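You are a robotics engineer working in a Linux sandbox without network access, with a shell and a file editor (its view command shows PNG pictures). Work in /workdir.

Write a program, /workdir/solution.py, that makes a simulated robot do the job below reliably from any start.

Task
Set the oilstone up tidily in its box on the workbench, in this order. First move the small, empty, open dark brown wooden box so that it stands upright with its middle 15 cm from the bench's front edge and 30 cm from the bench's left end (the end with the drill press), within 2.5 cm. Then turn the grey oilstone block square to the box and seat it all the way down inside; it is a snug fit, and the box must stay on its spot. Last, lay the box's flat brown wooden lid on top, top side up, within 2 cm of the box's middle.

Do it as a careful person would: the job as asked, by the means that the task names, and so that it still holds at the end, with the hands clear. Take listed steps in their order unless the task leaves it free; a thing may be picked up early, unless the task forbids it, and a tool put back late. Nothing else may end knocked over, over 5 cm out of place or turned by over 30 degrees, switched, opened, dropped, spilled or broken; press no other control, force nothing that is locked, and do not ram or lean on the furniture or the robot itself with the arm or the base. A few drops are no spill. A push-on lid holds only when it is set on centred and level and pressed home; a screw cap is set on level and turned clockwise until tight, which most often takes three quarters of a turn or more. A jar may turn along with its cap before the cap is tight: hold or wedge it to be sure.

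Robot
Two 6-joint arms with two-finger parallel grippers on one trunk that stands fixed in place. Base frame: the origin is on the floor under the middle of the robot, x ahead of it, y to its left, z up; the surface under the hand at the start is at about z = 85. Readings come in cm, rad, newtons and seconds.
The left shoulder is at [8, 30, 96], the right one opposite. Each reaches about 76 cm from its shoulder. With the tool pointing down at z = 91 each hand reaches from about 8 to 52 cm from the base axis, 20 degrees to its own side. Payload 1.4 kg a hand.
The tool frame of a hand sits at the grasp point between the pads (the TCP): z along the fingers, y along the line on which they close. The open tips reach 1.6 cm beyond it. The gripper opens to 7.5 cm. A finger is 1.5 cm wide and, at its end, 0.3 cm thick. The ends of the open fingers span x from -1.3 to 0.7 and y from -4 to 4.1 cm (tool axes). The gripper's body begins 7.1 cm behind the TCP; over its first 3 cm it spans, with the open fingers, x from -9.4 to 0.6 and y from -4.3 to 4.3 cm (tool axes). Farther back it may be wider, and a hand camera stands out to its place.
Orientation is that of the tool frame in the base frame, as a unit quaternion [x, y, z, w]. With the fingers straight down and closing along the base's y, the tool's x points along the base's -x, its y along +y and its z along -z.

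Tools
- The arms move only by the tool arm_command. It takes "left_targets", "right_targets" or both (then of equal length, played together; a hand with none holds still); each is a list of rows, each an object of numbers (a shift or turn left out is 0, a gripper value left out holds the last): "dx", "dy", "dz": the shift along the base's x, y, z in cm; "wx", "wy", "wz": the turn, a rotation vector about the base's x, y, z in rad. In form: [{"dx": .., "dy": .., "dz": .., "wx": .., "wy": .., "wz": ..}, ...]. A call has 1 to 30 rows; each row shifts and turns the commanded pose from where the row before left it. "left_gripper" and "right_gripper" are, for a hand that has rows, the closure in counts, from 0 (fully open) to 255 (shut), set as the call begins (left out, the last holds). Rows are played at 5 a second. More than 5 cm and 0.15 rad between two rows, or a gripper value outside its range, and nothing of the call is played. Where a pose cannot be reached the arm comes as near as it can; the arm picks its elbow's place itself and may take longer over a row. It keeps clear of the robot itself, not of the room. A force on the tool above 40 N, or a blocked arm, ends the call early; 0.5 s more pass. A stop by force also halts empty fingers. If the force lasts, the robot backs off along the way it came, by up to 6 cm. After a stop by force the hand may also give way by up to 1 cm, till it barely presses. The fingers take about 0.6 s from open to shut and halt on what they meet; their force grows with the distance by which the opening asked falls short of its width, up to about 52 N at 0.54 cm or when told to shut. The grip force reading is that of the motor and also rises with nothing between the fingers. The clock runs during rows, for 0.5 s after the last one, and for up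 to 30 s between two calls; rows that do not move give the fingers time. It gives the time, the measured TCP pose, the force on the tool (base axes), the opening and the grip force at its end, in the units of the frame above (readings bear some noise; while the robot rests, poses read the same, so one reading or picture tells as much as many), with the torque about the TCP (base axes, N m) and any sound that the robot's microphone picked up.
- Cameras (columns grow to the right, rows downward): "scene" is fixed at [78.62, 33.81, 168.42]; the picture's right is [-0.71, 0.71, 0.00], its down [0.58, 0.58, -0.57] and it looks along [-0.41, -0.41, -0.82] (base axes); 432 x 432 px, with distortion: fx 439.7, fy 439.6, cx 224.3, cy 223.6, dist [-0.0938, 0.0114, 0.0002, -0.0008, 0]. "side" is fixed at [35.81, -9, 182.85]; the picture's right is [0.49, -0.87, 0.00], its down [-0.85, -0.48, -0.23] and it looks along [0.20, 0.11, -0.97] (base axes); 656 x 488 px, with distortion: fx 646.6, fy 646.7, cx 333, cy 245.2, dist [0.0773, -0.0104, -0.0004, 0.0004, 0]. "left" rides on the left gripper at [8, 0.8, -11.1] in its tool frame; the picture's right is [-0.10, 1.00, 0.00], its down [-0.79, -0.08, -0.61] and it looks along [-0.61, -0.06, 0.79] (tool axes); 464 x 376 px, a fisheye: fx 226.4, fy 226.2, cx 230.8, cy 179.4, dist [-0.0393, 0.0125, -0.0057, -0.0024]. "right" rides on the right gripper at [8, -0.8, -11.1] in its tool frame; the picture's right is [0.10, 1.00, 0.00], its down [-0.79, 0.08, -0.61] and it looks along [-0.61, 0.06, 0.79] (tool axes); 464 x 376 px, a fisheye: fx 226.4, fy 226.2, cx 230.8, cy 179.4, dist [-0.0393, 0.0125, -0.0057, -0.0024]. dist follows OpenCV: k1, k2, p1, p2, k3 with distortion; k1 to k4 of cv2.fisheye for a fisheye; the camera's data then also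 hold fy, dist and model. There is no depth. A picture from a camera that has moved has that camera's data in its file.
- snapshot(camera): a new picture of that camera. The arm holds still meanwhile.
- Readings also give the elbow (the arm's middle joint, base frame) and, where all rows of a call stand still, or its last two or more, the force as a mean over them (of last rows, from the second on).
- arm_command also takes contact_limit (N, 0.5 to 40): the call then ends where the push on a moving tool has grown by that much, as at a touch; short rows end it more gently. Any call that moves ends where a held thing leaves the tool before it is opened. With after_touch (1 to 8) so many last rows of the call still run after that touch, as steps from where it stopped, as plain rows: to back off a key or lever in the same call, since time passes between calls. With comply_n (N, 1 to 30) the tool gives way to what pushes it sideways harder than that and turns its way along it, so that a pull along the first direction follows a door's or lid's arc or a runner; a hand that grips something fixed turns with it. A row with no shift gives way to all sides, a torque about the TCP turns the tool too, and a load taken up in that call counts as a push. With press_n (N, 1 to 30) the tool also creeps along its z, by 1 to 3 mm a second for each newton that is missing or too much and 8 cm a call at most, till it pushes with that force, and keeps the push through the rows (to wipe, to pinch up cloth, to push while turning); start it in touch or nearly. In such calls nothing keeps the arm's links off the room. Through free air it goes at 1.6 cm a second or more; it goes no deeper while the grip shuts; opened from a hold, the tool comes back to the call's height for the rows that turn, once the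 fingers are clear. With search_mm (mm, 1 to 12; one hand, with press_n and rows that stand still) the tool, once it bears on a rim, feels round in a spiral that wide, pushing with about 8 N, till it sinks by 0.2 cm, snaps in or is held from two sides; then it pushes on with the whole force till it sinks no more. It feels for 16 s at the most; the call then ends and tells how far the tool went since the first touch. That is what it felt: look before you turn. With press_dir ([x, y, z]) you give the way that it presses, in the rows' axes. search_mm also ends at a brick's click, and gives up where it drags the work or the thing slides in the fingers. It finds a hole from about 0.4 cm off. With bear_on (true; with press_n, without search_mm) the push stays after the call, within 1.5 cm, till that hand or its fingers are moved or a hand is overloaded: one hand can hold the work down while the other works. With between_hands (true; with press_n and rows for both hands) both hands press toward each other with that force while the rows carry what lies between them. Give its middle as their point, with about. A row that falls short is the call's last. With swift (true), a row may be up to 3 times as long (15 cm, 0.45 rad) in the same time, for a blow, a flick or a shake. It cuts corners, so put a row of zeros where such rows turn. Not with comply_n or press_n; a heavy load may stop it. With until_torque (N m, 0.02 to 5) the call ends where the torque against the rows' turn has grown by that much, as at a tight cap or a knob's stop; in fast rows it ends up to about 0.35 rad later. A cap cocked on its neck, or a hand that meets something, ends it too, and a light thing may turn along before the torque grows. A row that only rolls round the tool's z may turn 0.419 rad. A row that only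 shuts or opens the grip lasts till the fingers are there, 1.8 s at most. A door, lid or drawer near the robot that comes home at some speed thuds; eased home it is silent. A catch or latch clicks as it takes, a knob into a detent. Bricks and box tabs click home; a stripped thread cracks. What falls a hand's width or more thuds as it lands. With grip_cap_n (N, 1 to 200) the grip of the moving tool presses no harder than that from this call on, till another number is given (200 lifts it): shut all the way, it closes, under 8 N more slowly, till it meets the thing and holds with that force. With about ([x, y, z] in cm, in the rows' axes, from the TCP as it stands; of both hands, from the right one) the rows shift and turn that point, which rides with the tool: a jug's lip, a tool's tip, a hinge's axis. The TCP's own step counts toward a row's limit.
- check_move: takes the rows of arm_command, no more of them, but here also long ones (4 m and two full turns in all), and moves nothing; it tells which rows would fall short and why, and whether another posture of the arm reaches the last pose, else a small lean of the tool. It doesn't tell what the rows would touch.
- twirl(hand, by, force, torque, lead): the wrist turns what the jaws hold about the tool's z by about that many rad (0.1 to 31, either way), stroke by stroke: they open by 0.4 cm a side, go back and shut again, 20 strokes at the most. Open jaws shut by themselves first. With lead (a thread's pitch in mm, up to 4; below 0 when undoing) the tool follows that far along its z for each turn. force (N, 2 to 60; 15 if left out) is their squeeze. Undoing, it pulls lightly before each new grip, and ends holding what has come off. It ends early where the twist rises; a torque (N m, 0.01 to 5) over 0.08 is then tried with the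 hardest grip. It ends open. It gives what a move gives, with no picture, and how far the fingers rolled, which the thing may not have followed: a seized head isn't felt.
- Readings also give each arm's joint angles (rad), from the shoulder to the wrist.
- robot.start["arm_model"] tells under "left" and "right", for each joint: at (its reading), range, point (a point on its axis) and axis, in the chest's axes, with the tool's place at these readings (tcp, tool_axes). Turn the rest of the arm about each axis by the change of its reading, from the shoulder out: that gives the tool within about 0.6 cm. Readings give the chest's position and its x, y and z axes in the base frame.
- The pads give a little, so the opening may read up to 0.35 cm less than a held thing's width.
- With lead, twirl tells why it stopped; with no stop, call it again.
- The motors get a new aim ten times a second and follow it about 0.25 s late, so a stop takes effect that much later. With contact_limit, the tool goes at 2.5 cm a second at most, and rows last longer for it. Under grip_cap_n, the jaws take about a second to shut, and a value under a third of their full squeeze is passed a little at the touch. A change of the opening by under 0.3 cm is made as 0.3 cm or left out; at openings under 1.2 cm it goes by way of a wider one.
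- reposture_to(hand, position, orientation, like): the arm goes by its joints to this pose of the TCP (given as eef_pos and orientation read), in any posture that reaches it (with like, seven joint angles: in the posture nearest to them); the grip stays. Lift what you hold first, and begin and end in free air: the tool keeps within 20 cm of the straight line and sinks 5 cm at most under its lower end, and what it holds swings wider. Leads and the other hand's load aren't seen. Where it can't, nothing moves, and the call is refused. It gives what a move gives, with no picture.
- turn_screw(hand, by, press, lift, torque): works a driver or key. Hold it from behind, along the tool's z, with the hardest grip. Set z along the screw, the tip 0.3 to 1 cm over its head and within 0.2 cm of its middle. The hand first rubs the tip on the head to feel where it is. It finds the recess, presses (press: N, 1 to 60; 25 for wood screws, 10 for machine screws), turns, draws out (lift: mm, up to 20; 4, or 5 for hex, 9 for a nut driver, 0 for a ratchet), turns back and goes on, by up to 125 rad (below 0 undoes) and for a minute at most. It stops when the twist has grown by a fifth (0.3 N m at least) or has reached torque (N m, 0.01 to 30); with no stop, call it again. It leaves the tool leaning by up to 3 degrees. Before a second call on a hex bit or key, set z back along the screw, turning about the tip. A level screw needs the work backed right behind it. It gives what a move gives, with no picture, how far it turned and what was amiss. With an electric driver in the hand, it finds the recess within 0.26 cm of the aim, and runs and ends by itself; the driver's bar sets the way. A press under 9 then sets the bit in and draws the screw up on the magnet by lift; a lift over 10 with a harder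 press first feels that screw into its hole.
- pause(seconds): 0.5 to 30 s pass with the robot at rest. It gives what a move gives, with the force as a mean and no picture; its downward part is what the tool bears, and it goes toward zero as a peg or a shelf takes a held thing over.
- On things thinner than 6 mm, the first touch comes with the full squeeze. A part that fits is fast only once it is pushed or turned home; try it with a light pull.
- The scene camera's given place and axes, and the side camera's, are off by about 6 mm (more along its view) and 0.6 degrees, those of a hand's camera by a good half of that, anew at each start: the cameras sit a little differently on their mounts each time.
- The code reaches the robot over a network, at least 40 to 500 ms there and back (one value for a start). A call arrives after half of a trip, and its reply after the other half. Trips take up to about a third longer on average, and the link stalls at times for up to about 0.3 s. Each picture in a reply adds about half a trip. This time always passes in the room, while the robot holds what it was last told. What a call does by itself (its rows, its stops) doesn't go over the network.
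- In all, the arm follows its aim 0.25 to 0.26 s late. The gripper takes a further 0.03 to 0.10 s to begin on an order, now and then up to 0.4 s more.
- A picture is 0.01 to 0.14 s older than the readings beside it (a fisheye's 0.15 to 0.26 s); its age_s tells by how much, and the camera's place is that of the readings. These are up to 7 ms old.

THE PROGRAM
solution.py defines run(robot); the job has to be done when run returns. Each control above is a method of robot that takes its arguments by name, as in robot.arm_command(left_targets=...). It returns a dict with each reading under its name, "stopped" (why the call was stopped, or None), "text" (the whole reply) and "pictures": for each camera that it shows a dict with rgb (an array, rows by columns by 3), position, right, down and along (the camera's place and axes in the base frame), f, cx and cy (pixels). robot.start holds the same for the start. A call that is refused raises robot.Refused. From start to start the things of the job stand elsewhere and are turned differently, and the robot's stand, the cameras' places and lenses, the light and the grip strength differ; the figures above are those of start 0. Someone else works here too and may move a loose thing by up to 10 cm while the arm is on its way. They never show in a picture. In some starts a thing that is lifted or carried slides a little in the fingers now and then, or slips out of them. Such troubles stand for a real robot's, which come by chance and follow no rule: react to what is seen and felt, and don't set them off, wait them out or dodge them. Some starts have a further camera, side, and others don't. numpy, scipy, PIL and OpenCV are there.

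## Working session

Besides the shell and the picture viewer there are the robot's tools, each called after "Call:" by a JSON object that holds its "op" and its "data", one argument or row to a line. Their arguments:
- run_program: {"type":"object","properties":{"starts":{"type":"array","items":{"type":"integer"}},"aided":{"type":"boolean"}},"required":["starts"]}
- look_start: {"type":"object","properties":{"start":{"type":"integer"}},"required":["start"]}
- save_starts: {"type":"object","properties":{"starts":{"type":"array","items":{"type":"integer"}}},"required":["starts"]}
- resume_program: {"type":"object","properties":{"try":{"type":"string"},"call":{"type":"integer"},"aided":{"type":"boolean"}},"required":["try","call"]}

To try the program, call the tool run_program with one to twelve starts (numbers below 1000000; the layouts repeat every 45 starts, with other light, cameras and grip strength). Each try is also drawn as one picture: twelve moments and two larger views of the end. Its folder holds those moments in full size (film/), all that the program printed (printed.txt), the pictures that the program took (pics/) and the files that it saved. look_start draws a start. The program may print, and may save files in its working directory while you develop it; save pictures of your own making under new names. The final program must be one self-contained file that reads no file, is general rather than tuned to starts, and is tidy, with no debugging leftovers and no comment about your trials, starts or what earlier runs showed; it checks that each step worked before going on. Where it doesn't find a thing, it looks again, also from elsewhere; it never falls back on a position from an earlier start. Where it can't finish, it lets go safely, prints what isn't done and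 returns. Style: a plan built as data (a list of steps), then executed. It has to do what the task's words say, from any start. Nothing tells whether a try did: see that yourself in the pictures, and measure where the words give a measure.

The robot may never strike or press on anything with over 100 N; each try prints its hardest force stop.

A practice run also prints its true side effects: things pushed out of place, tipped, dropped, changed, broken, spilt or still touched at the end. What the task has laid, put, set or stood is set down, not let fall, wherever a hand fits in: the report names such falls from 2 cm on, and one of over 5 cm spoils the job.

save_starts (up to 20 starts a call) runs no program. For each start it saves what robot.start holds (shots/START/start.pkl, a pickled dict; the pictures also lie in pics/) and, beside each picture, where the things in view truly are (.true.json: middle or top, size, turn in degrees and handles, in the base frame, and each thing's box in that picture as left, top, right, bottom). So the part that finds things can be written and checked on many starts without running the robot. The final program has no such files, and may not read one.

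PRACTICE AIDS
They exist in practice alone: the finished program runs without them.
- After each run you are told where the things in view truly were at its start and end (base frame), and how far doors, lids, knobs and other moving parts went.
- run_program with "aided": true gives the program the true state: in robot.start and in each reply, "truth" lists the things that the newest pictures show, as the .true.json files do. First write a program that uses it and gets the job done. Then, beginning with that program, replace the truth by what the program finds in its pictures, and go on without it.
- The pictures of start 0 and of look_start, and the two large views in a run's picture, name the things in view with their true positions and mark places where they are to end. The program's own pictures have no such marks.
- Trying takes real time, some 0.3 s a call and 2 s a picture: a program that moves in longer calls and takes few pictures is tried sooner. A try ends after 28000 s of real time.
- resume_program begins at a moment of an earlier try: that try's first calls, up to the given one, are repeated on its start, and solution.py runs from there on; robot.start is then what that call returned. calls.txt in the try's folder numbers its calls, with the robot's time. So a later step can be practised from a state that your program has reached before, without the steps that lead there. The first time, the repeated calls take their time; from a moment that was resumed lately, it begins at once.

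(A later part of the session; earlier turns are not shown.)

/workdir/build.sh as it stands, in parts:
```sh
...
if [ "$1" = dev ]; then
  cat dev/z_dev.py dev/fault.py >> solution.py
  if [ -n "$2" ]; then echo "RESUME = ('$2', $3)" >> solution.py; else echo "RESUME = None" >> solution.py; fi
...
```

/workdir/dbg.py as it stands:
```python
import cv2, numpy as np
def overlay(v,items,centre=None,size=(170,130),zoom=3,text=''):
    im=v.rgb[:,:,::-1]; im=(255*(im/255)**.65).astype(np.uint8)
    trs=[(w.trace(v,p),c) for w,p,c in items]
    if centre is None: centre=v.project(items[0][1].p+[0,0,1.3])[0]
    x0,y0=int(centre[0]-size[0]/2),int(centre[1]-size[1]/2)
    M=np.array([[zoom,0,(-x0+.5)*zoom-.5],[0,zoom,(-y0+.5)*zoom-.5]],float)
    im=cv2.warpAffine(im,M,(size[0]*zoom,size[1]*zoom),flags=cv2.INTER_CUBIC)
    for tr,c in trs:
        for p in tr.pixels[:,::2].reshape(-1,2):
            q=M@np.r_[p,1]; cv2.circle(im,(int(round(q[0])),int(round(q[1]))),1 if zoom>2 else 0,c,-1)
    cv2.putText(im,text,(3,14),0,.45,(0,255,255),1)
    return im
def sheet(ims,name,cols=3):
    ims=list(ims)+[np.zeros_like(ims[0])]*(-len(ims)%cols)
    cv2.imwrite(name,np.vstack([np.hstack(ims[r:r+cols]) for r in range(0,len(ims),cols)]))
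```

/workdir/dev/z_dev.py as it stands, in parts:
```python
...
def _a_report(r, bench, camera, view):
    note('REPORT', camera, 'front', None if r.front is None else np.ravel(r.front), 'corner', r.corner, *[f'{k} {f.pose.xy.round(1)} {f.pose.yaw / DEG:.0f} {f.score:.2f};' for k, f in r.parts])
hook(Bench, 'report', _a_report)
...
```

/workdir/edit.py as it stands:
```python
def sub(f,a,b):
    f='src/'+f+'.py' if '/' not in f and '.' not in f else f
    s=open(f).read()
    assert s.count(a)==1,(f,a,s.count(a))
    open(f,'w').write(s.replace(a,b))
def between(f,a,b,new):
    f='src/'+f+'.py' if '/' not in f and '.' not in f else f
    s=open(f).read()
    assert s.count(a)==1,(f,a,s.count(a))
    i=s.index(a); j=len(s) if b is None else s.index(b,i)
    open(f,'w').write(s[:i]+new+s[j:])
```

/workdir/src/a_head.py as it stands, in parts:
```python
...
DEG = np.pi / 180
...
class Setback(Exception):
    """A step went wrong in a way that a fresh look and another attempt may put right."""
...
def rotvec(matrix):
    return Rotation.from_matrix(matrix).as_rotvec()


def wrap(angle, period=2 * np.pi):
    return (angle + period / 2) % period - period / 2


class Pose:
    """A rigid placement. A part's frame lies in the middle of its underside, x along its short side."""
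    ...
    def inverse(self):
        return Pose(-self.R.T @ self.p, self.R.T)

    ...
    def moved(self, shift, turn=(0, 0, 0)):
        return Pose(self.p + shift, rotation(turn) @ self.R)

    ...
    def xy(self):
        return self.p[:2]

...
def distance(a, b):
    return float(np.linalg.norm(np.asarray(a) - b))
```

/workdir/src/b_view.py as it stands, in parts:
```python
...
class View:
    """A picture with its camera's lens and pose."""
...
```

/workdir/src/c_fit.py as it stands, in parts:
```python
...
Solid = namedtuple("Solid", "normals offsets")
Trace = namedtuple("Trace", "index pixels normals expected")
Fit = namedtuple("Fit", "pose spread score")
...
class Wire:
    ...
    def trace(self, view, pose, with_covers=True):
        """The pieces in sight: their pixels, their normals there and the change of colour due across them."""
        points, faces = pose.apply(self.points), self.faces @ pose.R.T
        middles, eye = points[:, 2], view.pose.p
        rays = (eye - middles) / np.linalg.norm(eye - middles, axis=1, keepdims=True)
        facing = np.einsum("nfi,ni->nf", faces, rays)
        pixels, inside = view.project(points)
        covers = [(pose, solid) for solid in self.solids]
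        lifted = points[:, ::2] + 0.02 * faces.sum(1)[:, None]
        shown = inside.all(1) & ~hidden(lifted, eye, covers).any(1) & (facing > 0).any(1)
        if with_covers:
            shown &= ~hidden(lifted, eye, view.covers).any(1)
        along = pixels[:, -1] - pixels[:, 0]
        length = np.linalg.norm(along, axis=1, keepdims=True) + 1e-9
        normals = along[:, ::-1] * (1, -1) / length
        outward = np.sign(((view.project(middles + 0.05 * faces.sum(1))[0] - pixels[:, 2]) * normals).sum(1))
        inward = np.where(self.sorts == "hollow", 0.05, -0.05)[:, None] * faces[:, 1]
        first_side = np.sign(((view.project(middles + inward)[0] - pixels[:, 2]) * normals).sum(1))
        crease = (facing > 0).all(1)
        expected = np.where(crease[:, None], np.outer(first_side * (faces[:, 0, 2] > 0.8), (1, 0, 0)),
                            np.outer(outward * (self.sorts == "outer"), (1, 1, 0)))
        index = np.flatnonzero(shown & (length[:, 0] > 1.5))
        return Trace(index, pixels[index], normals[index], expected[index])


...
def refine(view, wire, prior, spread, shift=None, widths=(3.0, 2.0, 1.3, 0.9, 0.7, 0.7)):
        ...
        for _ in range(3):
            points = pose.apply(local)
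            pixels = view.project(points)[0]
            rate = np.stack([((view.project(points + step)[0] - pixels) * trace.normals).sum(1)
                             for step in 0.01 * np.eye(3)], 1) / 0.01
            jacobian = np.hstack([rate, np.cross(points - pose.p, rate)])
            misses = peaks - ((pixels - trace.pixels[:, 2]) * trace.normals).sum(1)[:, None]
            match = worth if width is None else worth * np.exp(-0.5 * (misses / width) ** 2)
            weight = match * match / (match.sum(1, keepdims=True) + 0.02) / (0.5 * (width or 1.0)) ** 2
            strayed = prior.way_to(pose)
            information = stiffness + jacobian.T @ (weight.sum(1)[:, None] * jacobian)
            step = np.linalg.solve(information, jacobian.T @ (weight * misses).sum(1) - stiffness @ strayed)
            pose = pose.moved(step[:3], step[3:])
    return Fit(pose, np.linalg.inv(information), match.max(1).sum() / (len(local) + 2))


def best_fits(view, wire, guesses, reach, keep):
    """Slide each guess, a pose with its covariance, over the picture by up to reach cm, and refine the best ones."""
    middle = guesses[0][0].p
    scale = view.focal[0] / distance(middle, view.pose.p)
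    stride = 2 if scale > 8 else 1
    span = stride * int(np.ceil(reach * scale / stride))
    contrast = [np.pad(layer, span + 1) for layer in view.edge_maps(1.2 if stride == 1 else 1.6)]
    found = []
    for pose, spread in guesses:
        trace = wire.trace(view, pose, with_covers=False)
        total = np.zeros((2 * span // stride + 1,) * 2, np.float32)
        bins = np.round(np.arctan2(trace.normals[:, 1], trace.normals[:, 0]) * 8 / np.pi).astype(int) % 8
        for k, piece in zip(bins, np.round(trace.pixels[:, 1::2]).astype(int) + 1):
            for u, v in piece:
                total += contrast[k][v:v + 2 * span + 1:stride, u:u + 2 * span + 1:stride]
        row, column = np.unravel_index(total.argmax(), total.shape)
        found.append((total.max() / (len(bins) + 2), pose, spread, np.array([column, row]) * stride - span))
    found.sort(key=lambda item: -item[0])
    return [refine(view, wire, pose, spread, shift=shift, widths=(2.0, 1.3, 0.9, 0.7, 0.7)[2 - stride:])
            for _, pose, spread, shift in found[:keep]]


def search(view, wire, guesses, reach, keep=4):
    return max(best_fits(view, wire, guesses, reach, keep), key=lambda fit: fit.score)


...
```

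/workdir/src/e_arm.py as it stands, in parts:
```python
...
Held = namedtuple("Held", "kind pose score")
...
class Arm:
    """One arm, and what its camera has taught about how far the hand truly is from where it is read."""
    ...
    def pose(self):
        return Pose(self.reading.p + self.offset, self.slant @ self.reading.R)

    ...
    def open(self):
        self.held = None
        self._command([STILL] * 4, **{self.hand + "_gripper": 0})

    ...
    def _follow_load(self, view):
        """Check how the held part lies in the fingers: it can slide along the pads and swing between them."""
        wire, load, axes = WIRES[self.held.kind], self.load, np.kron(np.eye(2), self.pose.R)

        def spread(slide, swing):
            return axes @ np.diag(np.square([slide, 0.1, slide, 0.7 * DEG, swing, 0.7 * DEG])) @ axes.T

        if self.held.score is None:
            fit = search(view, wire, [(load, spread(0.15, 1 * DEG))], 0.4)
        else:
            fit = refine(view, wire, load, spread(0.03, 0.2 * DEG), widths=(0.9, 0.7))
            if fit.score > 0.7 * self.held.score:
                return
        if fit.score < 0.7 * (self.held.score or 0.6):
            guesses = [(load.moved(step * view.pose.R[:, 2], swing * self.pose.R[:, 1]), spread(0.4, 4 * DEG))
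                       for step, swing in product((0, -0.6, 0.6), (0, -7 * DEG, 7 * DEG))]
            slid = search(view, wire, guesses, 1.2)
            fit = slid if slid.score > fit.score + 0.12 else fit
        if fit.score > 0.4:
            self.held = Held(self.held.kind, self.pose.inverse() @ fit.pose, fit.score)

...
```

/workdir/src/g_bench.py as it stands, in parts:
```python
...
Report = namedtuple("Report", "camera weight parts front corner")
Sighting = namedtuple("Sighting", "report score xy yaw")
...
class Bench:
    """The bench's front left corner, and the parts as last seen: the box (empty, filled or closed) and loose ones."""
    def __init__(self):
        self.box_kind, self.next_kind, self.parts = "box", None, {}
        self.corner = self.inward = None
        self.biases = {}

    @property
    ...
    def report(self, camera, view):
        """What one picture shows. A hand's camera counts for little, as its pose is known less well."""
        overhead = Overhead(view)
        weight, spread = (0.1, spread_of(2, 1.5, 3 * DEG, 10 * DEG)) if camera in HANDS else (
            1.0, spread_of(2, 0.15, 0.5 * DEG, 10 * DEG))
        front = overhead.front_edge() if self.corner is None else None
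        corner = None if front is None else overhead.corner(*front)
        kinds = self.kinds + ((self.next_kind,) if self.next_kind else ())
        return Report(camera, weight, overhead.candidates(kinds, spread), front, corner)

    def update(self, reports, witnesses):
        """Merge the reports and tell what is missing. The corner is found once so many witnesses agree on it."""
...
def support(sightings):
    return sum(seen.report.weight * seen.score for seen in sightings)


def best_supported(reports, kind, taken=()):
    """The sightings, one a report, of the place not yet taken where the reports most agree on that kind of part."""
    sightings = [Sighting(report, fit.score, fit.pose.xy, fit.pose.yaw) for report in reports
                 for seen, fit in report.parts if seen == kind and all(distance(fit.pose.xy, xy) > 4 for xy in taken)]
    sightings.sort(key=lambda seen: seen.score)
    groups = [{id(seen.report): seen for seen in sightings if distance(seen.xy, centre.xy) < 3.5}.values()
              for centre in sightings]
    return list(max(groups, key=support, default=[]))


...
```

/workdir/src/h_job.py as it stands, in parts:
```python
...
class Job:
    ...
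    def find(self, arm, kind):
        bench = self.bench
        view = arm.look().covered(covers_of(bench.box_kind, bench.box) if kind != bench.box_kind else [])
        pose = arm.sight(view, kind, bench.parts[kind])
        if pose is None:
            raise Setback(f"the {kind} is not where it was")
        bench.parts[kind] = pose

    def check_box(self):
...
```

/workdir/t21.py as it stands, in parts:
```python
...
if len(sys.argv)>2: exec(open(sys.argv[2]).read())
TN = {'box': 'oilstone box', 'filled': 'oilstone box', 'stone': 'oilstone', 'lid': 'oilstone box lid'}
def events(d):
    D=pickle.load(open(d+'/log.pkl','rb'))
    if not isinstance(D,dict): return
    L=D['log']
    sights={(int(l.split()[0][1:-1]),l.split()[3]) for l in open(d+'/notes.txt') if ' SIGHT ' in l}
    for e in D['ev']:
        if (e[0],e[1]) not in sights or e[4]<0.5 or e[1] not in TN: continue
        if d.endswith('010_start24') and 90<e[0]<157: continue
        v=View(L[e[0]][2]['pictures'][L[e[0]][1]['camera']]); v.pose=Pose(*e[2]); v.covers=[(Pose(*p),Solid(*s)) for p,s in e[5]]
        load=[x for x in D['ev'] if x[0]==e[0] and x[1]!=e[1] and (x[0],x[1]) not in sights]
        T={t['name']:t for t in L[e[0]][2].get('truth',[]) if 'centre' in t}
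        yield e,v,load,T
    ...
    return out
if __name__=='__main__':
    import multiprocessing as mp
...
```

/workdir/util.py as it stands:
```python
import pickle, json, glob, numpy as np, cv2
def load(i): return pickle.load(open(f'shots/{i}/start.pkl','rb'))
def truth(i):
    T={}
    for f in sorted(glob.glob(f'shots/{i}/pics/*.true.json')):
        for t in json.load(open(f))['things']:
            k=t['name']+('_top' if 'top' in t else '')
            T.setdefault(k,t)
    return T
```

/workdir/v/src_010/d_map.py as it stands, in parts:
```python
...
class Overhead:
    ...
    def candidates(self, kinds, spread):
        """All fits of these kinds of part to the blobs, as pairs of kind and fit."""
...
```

```bash
cd /workdir && python3 - <<'EOF'
s=open('src/c_fit.py').read()
s=s.replace('"index pixels normals expected"','"index pixels normals expected weights"')
s=s.replace('''        return Trace(index, pixels[index], normals[index], expected[index])''','''        weights = np.where(~crease & np.isin(self.sorts, ("outer", "rim")), 1.0, W)
        return Trace(index, pixels[index], normals[index], expected[index], weights[index])''')
s=s.replace('match.max(1).sum() / (len(local) + 2))','match.max(1) @ trace.weights / (trace.weights.sum() + 2))')
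s=s.replace('''weight = match * match / (match.sum(1, keepdims=True) + 0.02) / (0.5 * (width or 1.0)) ** 2''','''weight = match * match / (match.sum(1, keepdims=True) + 0.02) / (0.5 * (width or 1.0)) ** 2 * trace.weights[:, None] ** G''')
s=s.replace('''        for k, piece in zip(bins, np.round(trace.pixels[:, 1::2]).astype(int) + 1):''','''        for k, w, piece in zip(bins, trace.weights, np.round(trace.pixels[:, 1::2]).astype(int) + 1):''')
s=s.replace('total += contrast[k]','total += w * contrast[k]').replace('total.max() / (len(bins) + 2)','total.max() / (trace.weights.sum() + 2)')
s=s.replace('(facing > 0).any(1)','(facing > 0.03).any(1)')
open('v/pB.py','w').write(s+'\nW=0.5\nG=0\n'); open('v/pC.py','w').write(s+'\nW=0.5\nG=1\n')
EOF
OMP_NUM_THREADS=1 python3 t21.py 'runs/007*,runs/01*' v/pB.py;  OMP_NUM_THREADS=1 python3 t21.py 'runs/007*,runs/01*' v/pC.py; head -5 t8.py t10.py t11.py t12.py t13.py | cut -c1-150
```

```text
box 101 spread med 0.008 p90 0.032 >0.2: 1  score min 0.53 p10 0.60 med 0.67
    rel err mean [-0.04  0.02  0.01] sd [0.12 0.12 0.13] xy p50 0.13 p90 0.29 max 0.39
filled 41 spread med 0.007 p90 0.031 >0.2: 0  score min 0.57 p10 0.63 med 0.73
    rel err mean [-0.    0.02  0.02] sd [0.18 0.13 0.14] xy p50 0.20 p90 0.33 max 0.42
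stone 69 spread med 0.006 p90 0.015 >0.2: 0  score min 0.54 p10 0.75 med 0.83
lid 58 spread med 0.009 p90 0.031 >0.2: 0  score min 0.64 p10 0.70 med 0.77
['011_start24[73] 0.21', '010_start24[72] 0.18', '010_start24[168] 0.15', '010_start4[91] 0.12', '007_start1[69] 0.12', '011_start11[90] 0.07', '010_start13[12] 0.07', '011_start4[85] 0.06']
box 101 spread med 0.008 p90 0.024 >0.2: 0  score min 0.54 p10 0.61 med 0.68
    rel err mean [-0.05  0.02  0.02] sd [0.12 0.12 0.12] xy p50 0.14 p90 0.30 max 0.42
filled 41 spread med 0.009 p90 0.032 >0.2: 0  score min 0.57 p10 0.63 med 0.74
    rel err mean [-0.    0.02  0.02] sd [0.17 0.12 0.14] xy p50 0.19 p90 0.32 max 0.41
stone 69 spread med 0.007 p90 0.015 >0.2: 0  score min 0.54 p10 0.75 med 0.83
lid 58 spread med 0.007 p90 0.025 >0.2: 0  score min 0.73 p10 0.76 med 0.79
['010_start24[168] 0.16', '007_start1[69] 0.08', '007_start2[82] 0.06', '007_start5[99] 0.05', '011_start24[78] 0.05', '010_start24[72] 0.04', '011_start24[73] 0.04', '010_start13[130] 0.04']
==> t8.py <==
from util import *
exec(''.join(open(f).read() for f in sorted(glob.glob('src/[a-e]_*.py'))))
from kin import *
class Rb: start=load(0)
a=Arm(Rb,'left'); print(a.wrist,a.wrist_link,a.shoulder,a.length,a.mount.p,a.given_mount.p,a.mount_score)

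==> t10.py <==
# offline: how well can the joint lag after a call be predicted?
import sys,pickle,glob,numpy as np
from kin import *
np.set_printoptions(precision=2,suppress=True,linewidth=200)
import os

==> t11.py <==
import pickle,numpy as np
np.set_printoptions(precision=2,suppress=True,linewidth=200)
S=pickle.load(open('v/lags.pkl','rb'))
def ev(gc,P,onesided,maxlen=99):
    E2=[]

==> t12.py <==
import pickle,numpy as np
np.set_printoptions(precision=3,suppress=True,linewidth=200)
S=pickle.load(open('v/lags.pkl','rb'))
for j in range(6):
    X=[];Y=[]

==> t13.py <==
from util import *
import os
exec(''.join(open(f).read() for f in sorted(glob.glob('src/[a-d]_*.py'))))
for i in sorted(map(int,os.listdir('shots'))):
    s=load(i); T=truth(i); b=T['workbench left end_top']['top']; g=np.array([b[0]+2,b[1]-8]); c=g+(-15,30); o=[]
```

```bash
cd /workdir && cat > t22.py <<'EOF'
# fixed-camera survey on all saved starts: both cameras, and each alone
from util import *
import os,sys
exec(''.join(open(f).read() for f in sorted(glob.glob('src/[a-g]_*.py'))))
if len(sys.argv)>1: exec(open(sys.argv[1]).read())
TN={'box':'oilstone box','stone':'oilstone','lid':'oilstone box lid'}
def one(i):
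    s=load(i); T=truth(i); b=Bench(); reps=[b.report(c,View(s['pictures'][c])) for c in ('scene','side')]; out=[]
    for name,rs in (('both',reps),('scene',reps[:1]),('side',reps[1:])):
        b=Bench(); miss=b.update(rs,1)
        for k,n in TN.items():
            t=T[n]
            if k in miss: out.append((name,i,k,None,None,None)); continue
            p=b.parts[k]; good=support([x for x in best_supported(rs,k) if distance(x.xy,t['centre'][:2])<3.5])
            out.append((name,i,k,distance(p.xy,t['centre'][:2]),abs(wrap(p.yaw-t['yaw']*DEG,np.pi))/DEG,
              max([f.score for r in rs for kk,f in r.parts if kk==k and distance(f.pose.xy,t['centre'][:2])<3],default=0)-max([f.score for r in rs for kk,f in r.parts if kk==k and distance(f.pose.xy,t['centre'][:2])>3 and (k=='box' or distance(f.pose.xy,T[TN['box']]['centre'][:2])>4)],default=0.45)))
    return out
if __name__=='__main__':
    import multiprocessing as mp
    cv2.setNumThreads(1)
    with mp.Pool(2) as p: R=sum(p.map(one,sorted(map(int,os.listdir('shots')))),[])
    for name in ('both','scene','side'):
        for k in TN:
            r=[x for x in R if x[0]==name and x[2]==k]; ok=[x for x in r if x[3] is not None and x[3]<3]
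            print(name,k,'missing',[x[1] for x in r if x[3] is None],'wrong',[x[1] for x in r if x[3] is not None and x[3]>=3],'quarter',[x[1] for x in ok if x[4]>45],'yaw',[x[1] for x in ok if 6<x[4]<84],'margins',sorted(round(float(x[5]),2) for x in ok)[:4])
EOF
time OMP_NUM_THREADS=1 python3 t22.py; OMP_NUM_THREADS=1 python3 t22.py v/pC.py
```

```text
both box missing [] wrong [] quarter [] yaw [] margins [0.11, 0.13, 0.17, 0.19]
both stone missing [] wrong [] quarter [] yaw [] margins [0.06, 0.1, 0.12, 0.17]
both lid missing [] wrong [] quarter [] yaw [] margins [0.01, 0.06, 0.08, 0.09]
scene box missing [4511] wrong [] quarter [] yaw [] margins [0.13, 0.13, 0.15, 0.17]
scene stone missing [] wrong [] quarter [] yaw [] margins [0.08, 0.15, 0.16, 0.17]
scene lid missing [] wrong [5] quarter [] yaw [] margins [0.06, 0.08, 0.09, 0.09]
side box missing [] wrong [] quarter [46] yaw [] margins [0.11, 0.11, 0.12, 0.12]
side stone missing [0, 900017] wrong [9, 25, 46] quarter [] yaw [] margins [0.03, 0.03, 0.06, 0.07]
side lid missing [0, 12, 95] wrong [2, 7, 18, 20, 29, 47, 142, 45012] quarter [990019] yaw [] margins [-0.02, 0.01, 0.06, 0.07]
both box missing [] wrong [] quarter [1] yaw [] margins [0.04, 0.08, 0.09, 0.13]
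both stone missing [] wrong [] quarter [] yaw [] margins [0.1, 0.13, 0.14, 0.14]
both lid missing [] wrong [5] quarter [] yaw [] margins [-0.0, 0.06, 0.06, 0.07]
scene box missing [4511] wrong [] quarter [] yaw [] margins [0.05, 0.1, 0.13, 0.14]
scene stone missing [] wrong [] quarter [] yaw [] margins [0.08, 0.16, 0.17, 0.17]
scene lid missing [] wrong [5] quarter [] yaw [] margins [0.02, 0.06, 0.07, 0.08]
side box missing [] wrong [] quarter [1, 95, 450015] yaw [] margins [0.04, 0.07, 0.08, 0.09]
side stone missing [0] wrong [9, 25, 46, 900017] quarter [] yaw [] margins [0.01, 0.04, 0.05, 0.07]
side lid missing [7, 95, 45012] wrong [0, 2, 18, 20, 29, 142, 909] quarter [12, 47, 990019] yaw [12] margins [0.01, 0.02, 0.05, 0.07]
real	1m6.199s
user	1m46.080s
sys	0m2.117s
```

```bash
cd /workdir && python3 - <<'EOF'
from edit import *
f='c_fit'
sub(f,'"index pixels normals expected"','"index pixels normals expected weights"')
sub(f,'''        return Trace(index, pixels[index], normals[index], expected[index])''','''        weights = np.where(view.fisheye & (crease | ~np.isin(self.sorts, ("outer", "rim"))), 0.5, 1.0)
        return Trace(index, pixels[index], normals[index], expected[index], weights[index])''')
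sub(f,'''        """The pieces in sight: their pixels, their normals there and the change of colour due across them."""''',
'''        """The pieces in sight: their pixels, their normals there and the change of colour due across them.

        From close by, the outline weighs more than the edges within it, which are often faint.
        """''')
sub(f,'match.max(1).sum() / (len(local) + 2))','match.max(1) @ trace.weights / (trace.weights.sum() + 2))')
sub(f,'''            weight = match * match / (match.sum(1, keepdims=True) + 0.02) / (0.5 * (width or 1.0)) ** 2
''','''            share = match / (match.sum(1, keepdims=True) + 0.02)
            weight = trace.weights[:, None] * match * share / (0.5 * (width or 1.0)) ** 2
''')
sub(f,'''        for k, piece in zip(bins, np.round(trace.pixels[:, 1::2]).astype(int) + 1):''','''        for k, weight, piece in zip(bins, trace.weights, np.round(trace.pixels[:, 1::2]).astype(int) + 1):''')
sub(f,'total += contrast[k]','total += weight * contrast[k]')
sub(f,'''        found.append((total.max() / (len(bins) + 2), pose, spread, np.array([column, row]) * stride - span))''',
'''        found.append((total.max() / (trace.weights.sum() + 2), pose, spread, np.array([column, row]) * stride - span))''')
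sub(f,'(facing > 0).any(1)','(facing > 0.03).any(1)')
EOF
cat > t23.py <<'EOF'
from util import *
import os,sys
exec(''.join(open(f).read() for f in sorted(glob.glob('src/[a-g]_*.py'))))
TN={'box':'oilstone box','stone':'oilstone','lid':'oilstone box lid'}
def one(i):
    s=load(i); T=truth(i); b=Bench(); out=[]
    t=T['workbench left end_top']['top']; corner=np.array([t[0]+2-15,t[1]-8+30])
    for c in ('scene','side'):
        r=b.report(c,View(s['pictures'][c]))
        for k,f in r.parts:
            if all(distance(f.pose.xy,T[n]['centre'][:2])>3.5 for n in TN.values()):
                near=min((n for n in T if 'centre' in T[n]),key=lambda n:distance(f.pose.xy,T[n]['centre'][:2]))
                out.append((k,c,near,round(float(f.score),2),(f.pose.xy-corner).round(0),i))
    return out,[(k,(np.array(T[n]['centre'][:2])-corner),np.array(T[n]['centre'][:2])) for k,n in TN.items()]
if __name__=='__main__':
    import multiprocessing as mp, collections
    cv2.setNumThreads(1)
    with mp.Pool(2) as p: R=p.map(one,sorted(map(int,os.listdir('shots'))))
    G=collections.defaultdict(list)
    for o,_ in R:
        for x in o: G[x[:3]].append(x[3:])
    for k,v in sorted(G.items()): v.sort(key=lambda x:-x[0]); print(k,len(v),[(a,b.tolist(),c) for a,b,c in v[:3]])
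    for k in TN:
        P=np.array([x[1] for _,p in R for x in p if x[0]==k]); Q=np.array([x[2] for _,p in R for x in p if x[0]==k]); print(k,P.min(0),P.max(0),Q.min(0),Q.max(0))
EOF
OMP_NUM_THREADS=1 python3 t23.py
```

```text
('box', 'scene', 'oilstone box lid') 1 [(0.49, [1.0, -73.0], 45012)]
('box', 'side', 'oilstone box lid') 1 [(0.47, [7.0, -62.0], 909)]
('lid', 'scene', 'needle file') 3 [(0.59, [10.0, -88.0], 2), (0.52, [-5.0, -79.0], 17), (0.5, [2.0, -85.0], 142)]
('lid', 'scene', 'oilstone') 2 [(0.46, [20.0, 3.0], 12), (0.45, [0.0, -7.0], 45)]
('lid', 'scene', 'oilstone box lid') 10 [(0.61, [-0.0, -75.0], 45012), (0.56, [1.0, -74.0], 4511), (0.56, [-2.0, -68.0], 450014)]
('lid', 'side', 'kitchen scale tare button') 17 [(0.52, [31.0, -32.0], 3), (0.49, [32.0, -33.0], 20), (0.49, [31.0, -32.0], 142)]
('lid', 'side', 'needle file') 1 [(0.47, [1.0, -73.0], 4)]
('lid', 'side', 'oilstone') 12 [(0.68, [14.0, -6.0], 22), (0.58, [6.0, -6.0], 18), (0.58, [8.0, -14.0], 19)]
('lid', 'side', 'oilstone box lid') 8 [(0.64, [7.0, -63.0], 909), (0.61, [1.0, -72.0], 48), (0.6, [8.0, -70.0], 2)]
('lid', 'side', 'safety goggles') 5 [(0.57, [45.0, 3.0], 29), (0.55, [40.0, 3.0], 18), (0.5, [41.0, 3.0], 3)]
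('stone', 'scene', 'needle file') 1 [(0.47, [3.0, -85.0], 142)]
('stone', 'scene', 'oilstone') 4 [(0.51, [-3.0, -13.0], 12), (0.47, [14.0, 6.0], 4511), (0.46, [15.0, -24.0], 5)]
('stone', 'scene', 'oilstone box') 1 [(0.48, [9.0, -43.0], 15)]
('stone', 'scene', 'oilstone box lid') 3 [(0.49, [-1.0, -87.0], 0), (0.48, [6.0, -55.0], 13), (0.47, [7.0, -55.0], 13)]
('stone', 'scene', 'red marking pen') 1 [(0.54, [33.0, -91.0], 4511)]
('stone', 'scene', 'safety goggles') 1 [(0.49, [29.0, -18.0], 95)]
('stone', 'scene', 'silicone lid mould') 7 [(0.59, [33.0, -77.0], 4511), (0.58, [32.0, -79.0], 0), (0.58, [33.0, -78.0], 45012)]
('stone', 'side', 'kitchen scale tare button') 1 [(0.47, [31.0, -32.0], 24)]
('stone', 'side', 'needle file') 1 [(0.54, [10.0, -76.0], 25)]
('stone', 'side', 'oilstone') 11 [(0.66, [7.0, -8.0], 48), (0.58, [9.0, -11.0], 4), (0.57, [14.0, -7.0], 22)]
('stone', 'side', 'oilstone box lid') 11 [(0.54, [-0.0, -79.0], 1), (0.54, [1.0, -71.0], 48), (0.51, [10.0, -73.0], 908)]
('stone', 'side', 'part-a resin bottle') 4 [(0.5, [45.0, -62.0], 142), (0.49, [43.0, -68.0], 7), (0.48, [44.0, -63.0], 9)]
('stone', 'side', 'safety goggles') 1 [(0.51, [45.0, 2.0], 29)]
('stone', 'side', 'silicone lid mould') 26 [(0.59, [33.0, -78.0], 45), (0.58, [33.0, -78.0], 2), (0.54, [34.0, -78.0], 7)]
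('stone', 'side', 'stirring stick') 2 [(0.48, [43.0, -61.0], 11), (0.45, [42.0, -61.0], 12)]
box [ 15.6 -54.8] [ 23.1 -33.7] [ 52.  -21.8] [68.1  8.1]
stone [  3.8 -29.7] [21.  -3.2] [41.9  9.5] [64.9 36.7]
lid [  3.3 -73.4] [ 20.9 -44.9] [ 43.3 -38.9] [65.9 -7.3]
```

```bash
cd /workdir && python3 - <<'EOF'
from edit import *
between('e_arm','''        if fit.score < 0.7 * (self.held.score or 0.6):''','''        if fit.score > 0.4:''','''        for swings in ((0,), (-8 * DEG, 8 * DEG)):
            if fit.score < 0.75 * (self.held.score or 0.6):
                guesses = [(load.moved(step * view.pose.R[:, 2], swing * self.pose.R[:, 1]), spread(0.4, 3 * DEG))
                           for step, swing in product((0, -0.6, 0.6), swings)]
                slid = search(view, wire, guesses, 1.2)
                fit = slid if slid.score > fit.score + 0.12 else fit
''')
sub('g_bench','''        self.biases = {}
''','''        self.biases, self.not_seen = {}, []
''')
sub('g_bench','''        return Report(camera, weight, overhead.candidates(kinds, spread), front, corner)
''','''        parts = [(kind, fit.pose, fit.score * self._trust(kind, fit.pose))
                 for kind, fit in overhead.candidates(kinds, spread)]
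        return Report(camera, weight, parts, front, corner)

    def _trust(self, kind, pose):
        """Less for each time that a hand has looked for that kind of part there in vain."""
        return 0.8 ** sum(kind == sought and distance(pose.xy, xy) < 2.5 for sought, xy in self.not_seen)
''')
sub('g_bench','''    sightings = [Sighting(report, fit.score, fit.pose.xy, fit.pose.yaw) for report in reports
                 for seen, fit in report.parts if seen == kind and all(distance(fit.pose.xy, xy) > 4 for xy in taken)]''',
'''    sightings = [Sighting(report, score, pose.xy, pose.yaw) for report in reports for seen, pose, score in report.parts
                 if seen == kind and all(distance(pose.xy, xy) > 4 for xy in taken)]''')
sub('h_job','''        if pose is None:
            raise Setback(f"the {kind} is not where it was")''','''        if pose is None:
            bench.not_seen.append((kind, bench.parts[kind].xy))
            arm.mishaps.append(arm.pose)
            raise Setback(f"the {kind} is not where it was")''')
sub('dev/z_dev.py',"f'{k} {f.pose.xy.round(1)} {f.pose.yaw / DEG:.0f} {f.score:.2f};' for k, f in r.parts","f'{k} {p.xy.round(1)} {p.yaw / DEG:.0f} {sc:.2f};' for k, p, sc in r.parts")
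EOF
cat > t24.py <<'EOF'
# replay _follow_load along the logged holds
import sys,pickle,glob,os
from dbg import *
exec(''.join(open(f).read() for f in sorted(glob.glob('src/[a-f]_*.py'))))
TN = {'box': 'oilstone box', 'filled': 'oilstone box', 'stone': 'oilstone', 'lid': 'oilstone box lid'}
for d in [d for g in sys.argv[1].split(',') for d in sorted(glob.glob(g))]:
    D=pickle.load(open(d+'/log.pkl','rb')); L=D['log']
    loads={(int(l.split()[0][1:-1]),l.split()[2]) for l in open(d+'/notes.txt') if ' LOAD ' in l}
    last=-9; a=None
    for e in D['ev']:
        if (e[0],e[1]) not in loads: continue
        v=View(L[e[0]][2]['pictures'][L[e[0]][1]['camera']]); v.pose=Pose(*e[2]); v.covers=[(Pose(*p),Solid(*s)) for p,s in e[5][:3]]
        tool=Pose(*e[5][0][0]); new=any(L[i][0]=='arm_command' and 255 in (L[i][1].get('left_gripper'),L[i][1].get('right_gripper')) for i in range(max(last,0),e[0])); last=e[0]
        if new: a=Arm.__new__(Arm); a.offset=np.zeros(3); a.slant=np.eye(3); a.held=Held(e[1],tool.inverse()@Pose(*e[3]),None)
        a.reading=tool; o=a.held; a._follow_load(v)
        T={t['name']:t for t in L[e[0]][2].get('truth',[]) if 'centre' in t}.get(TN[e[1]],{})
        if not new and a.held is not o or a.held.score is None or a.held.score<.5 and new: print(d[5:],e[0],e[1],o.score,a.held.score,(a.held.pose.p-o.pose.p).round(2),(rotvec(a.held.pose.R@o.pose.R.T)/DEG).round(1),'lean',round(a.load.lean/DEG,1),'true',T.get('tilt'))
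EOF
OMP_NUM_THREADS=1 python3 t24.py 'runs/007*,runs/01*'
```

```text
010_start13 63 stone 0.6898095542677969 0.7299662878881348 [ 0.15 -0.    0.02] [0.  3.  0.2] lean 13.1 true 13
010_start24 221 lid 0.5976709759978637 0.5332096014819345 [-0.15  0.05 -0.88] [ 0.6 10.5 -0.8] lean 10.3 true 20
010_start4 130 lid 0.7461920119665358 0.7372611707986342 [-0.02  0.03  0.07] [-0.5 -1.9  0.3] lean 3.3 true 1
011_start24 78 stone 0.7417526520710342 0.5086902945937075 [-0.01 -0.01 -0.  ] [-0.   0.  -0.3] lean 11.0 true 12
011_start4 80 stone 0.6537504407913138 0.7317860400194236 [ 0.46 -0.01  0.21] [ 0.1  2.4 -0.5] lean 2.9 true 3
011_start4 83 stone 0.7317860400194236 0.711020199549092 [0.31 0.   0.21] [-0.1  1.8 -0.1] lean 11.0 true 9
```

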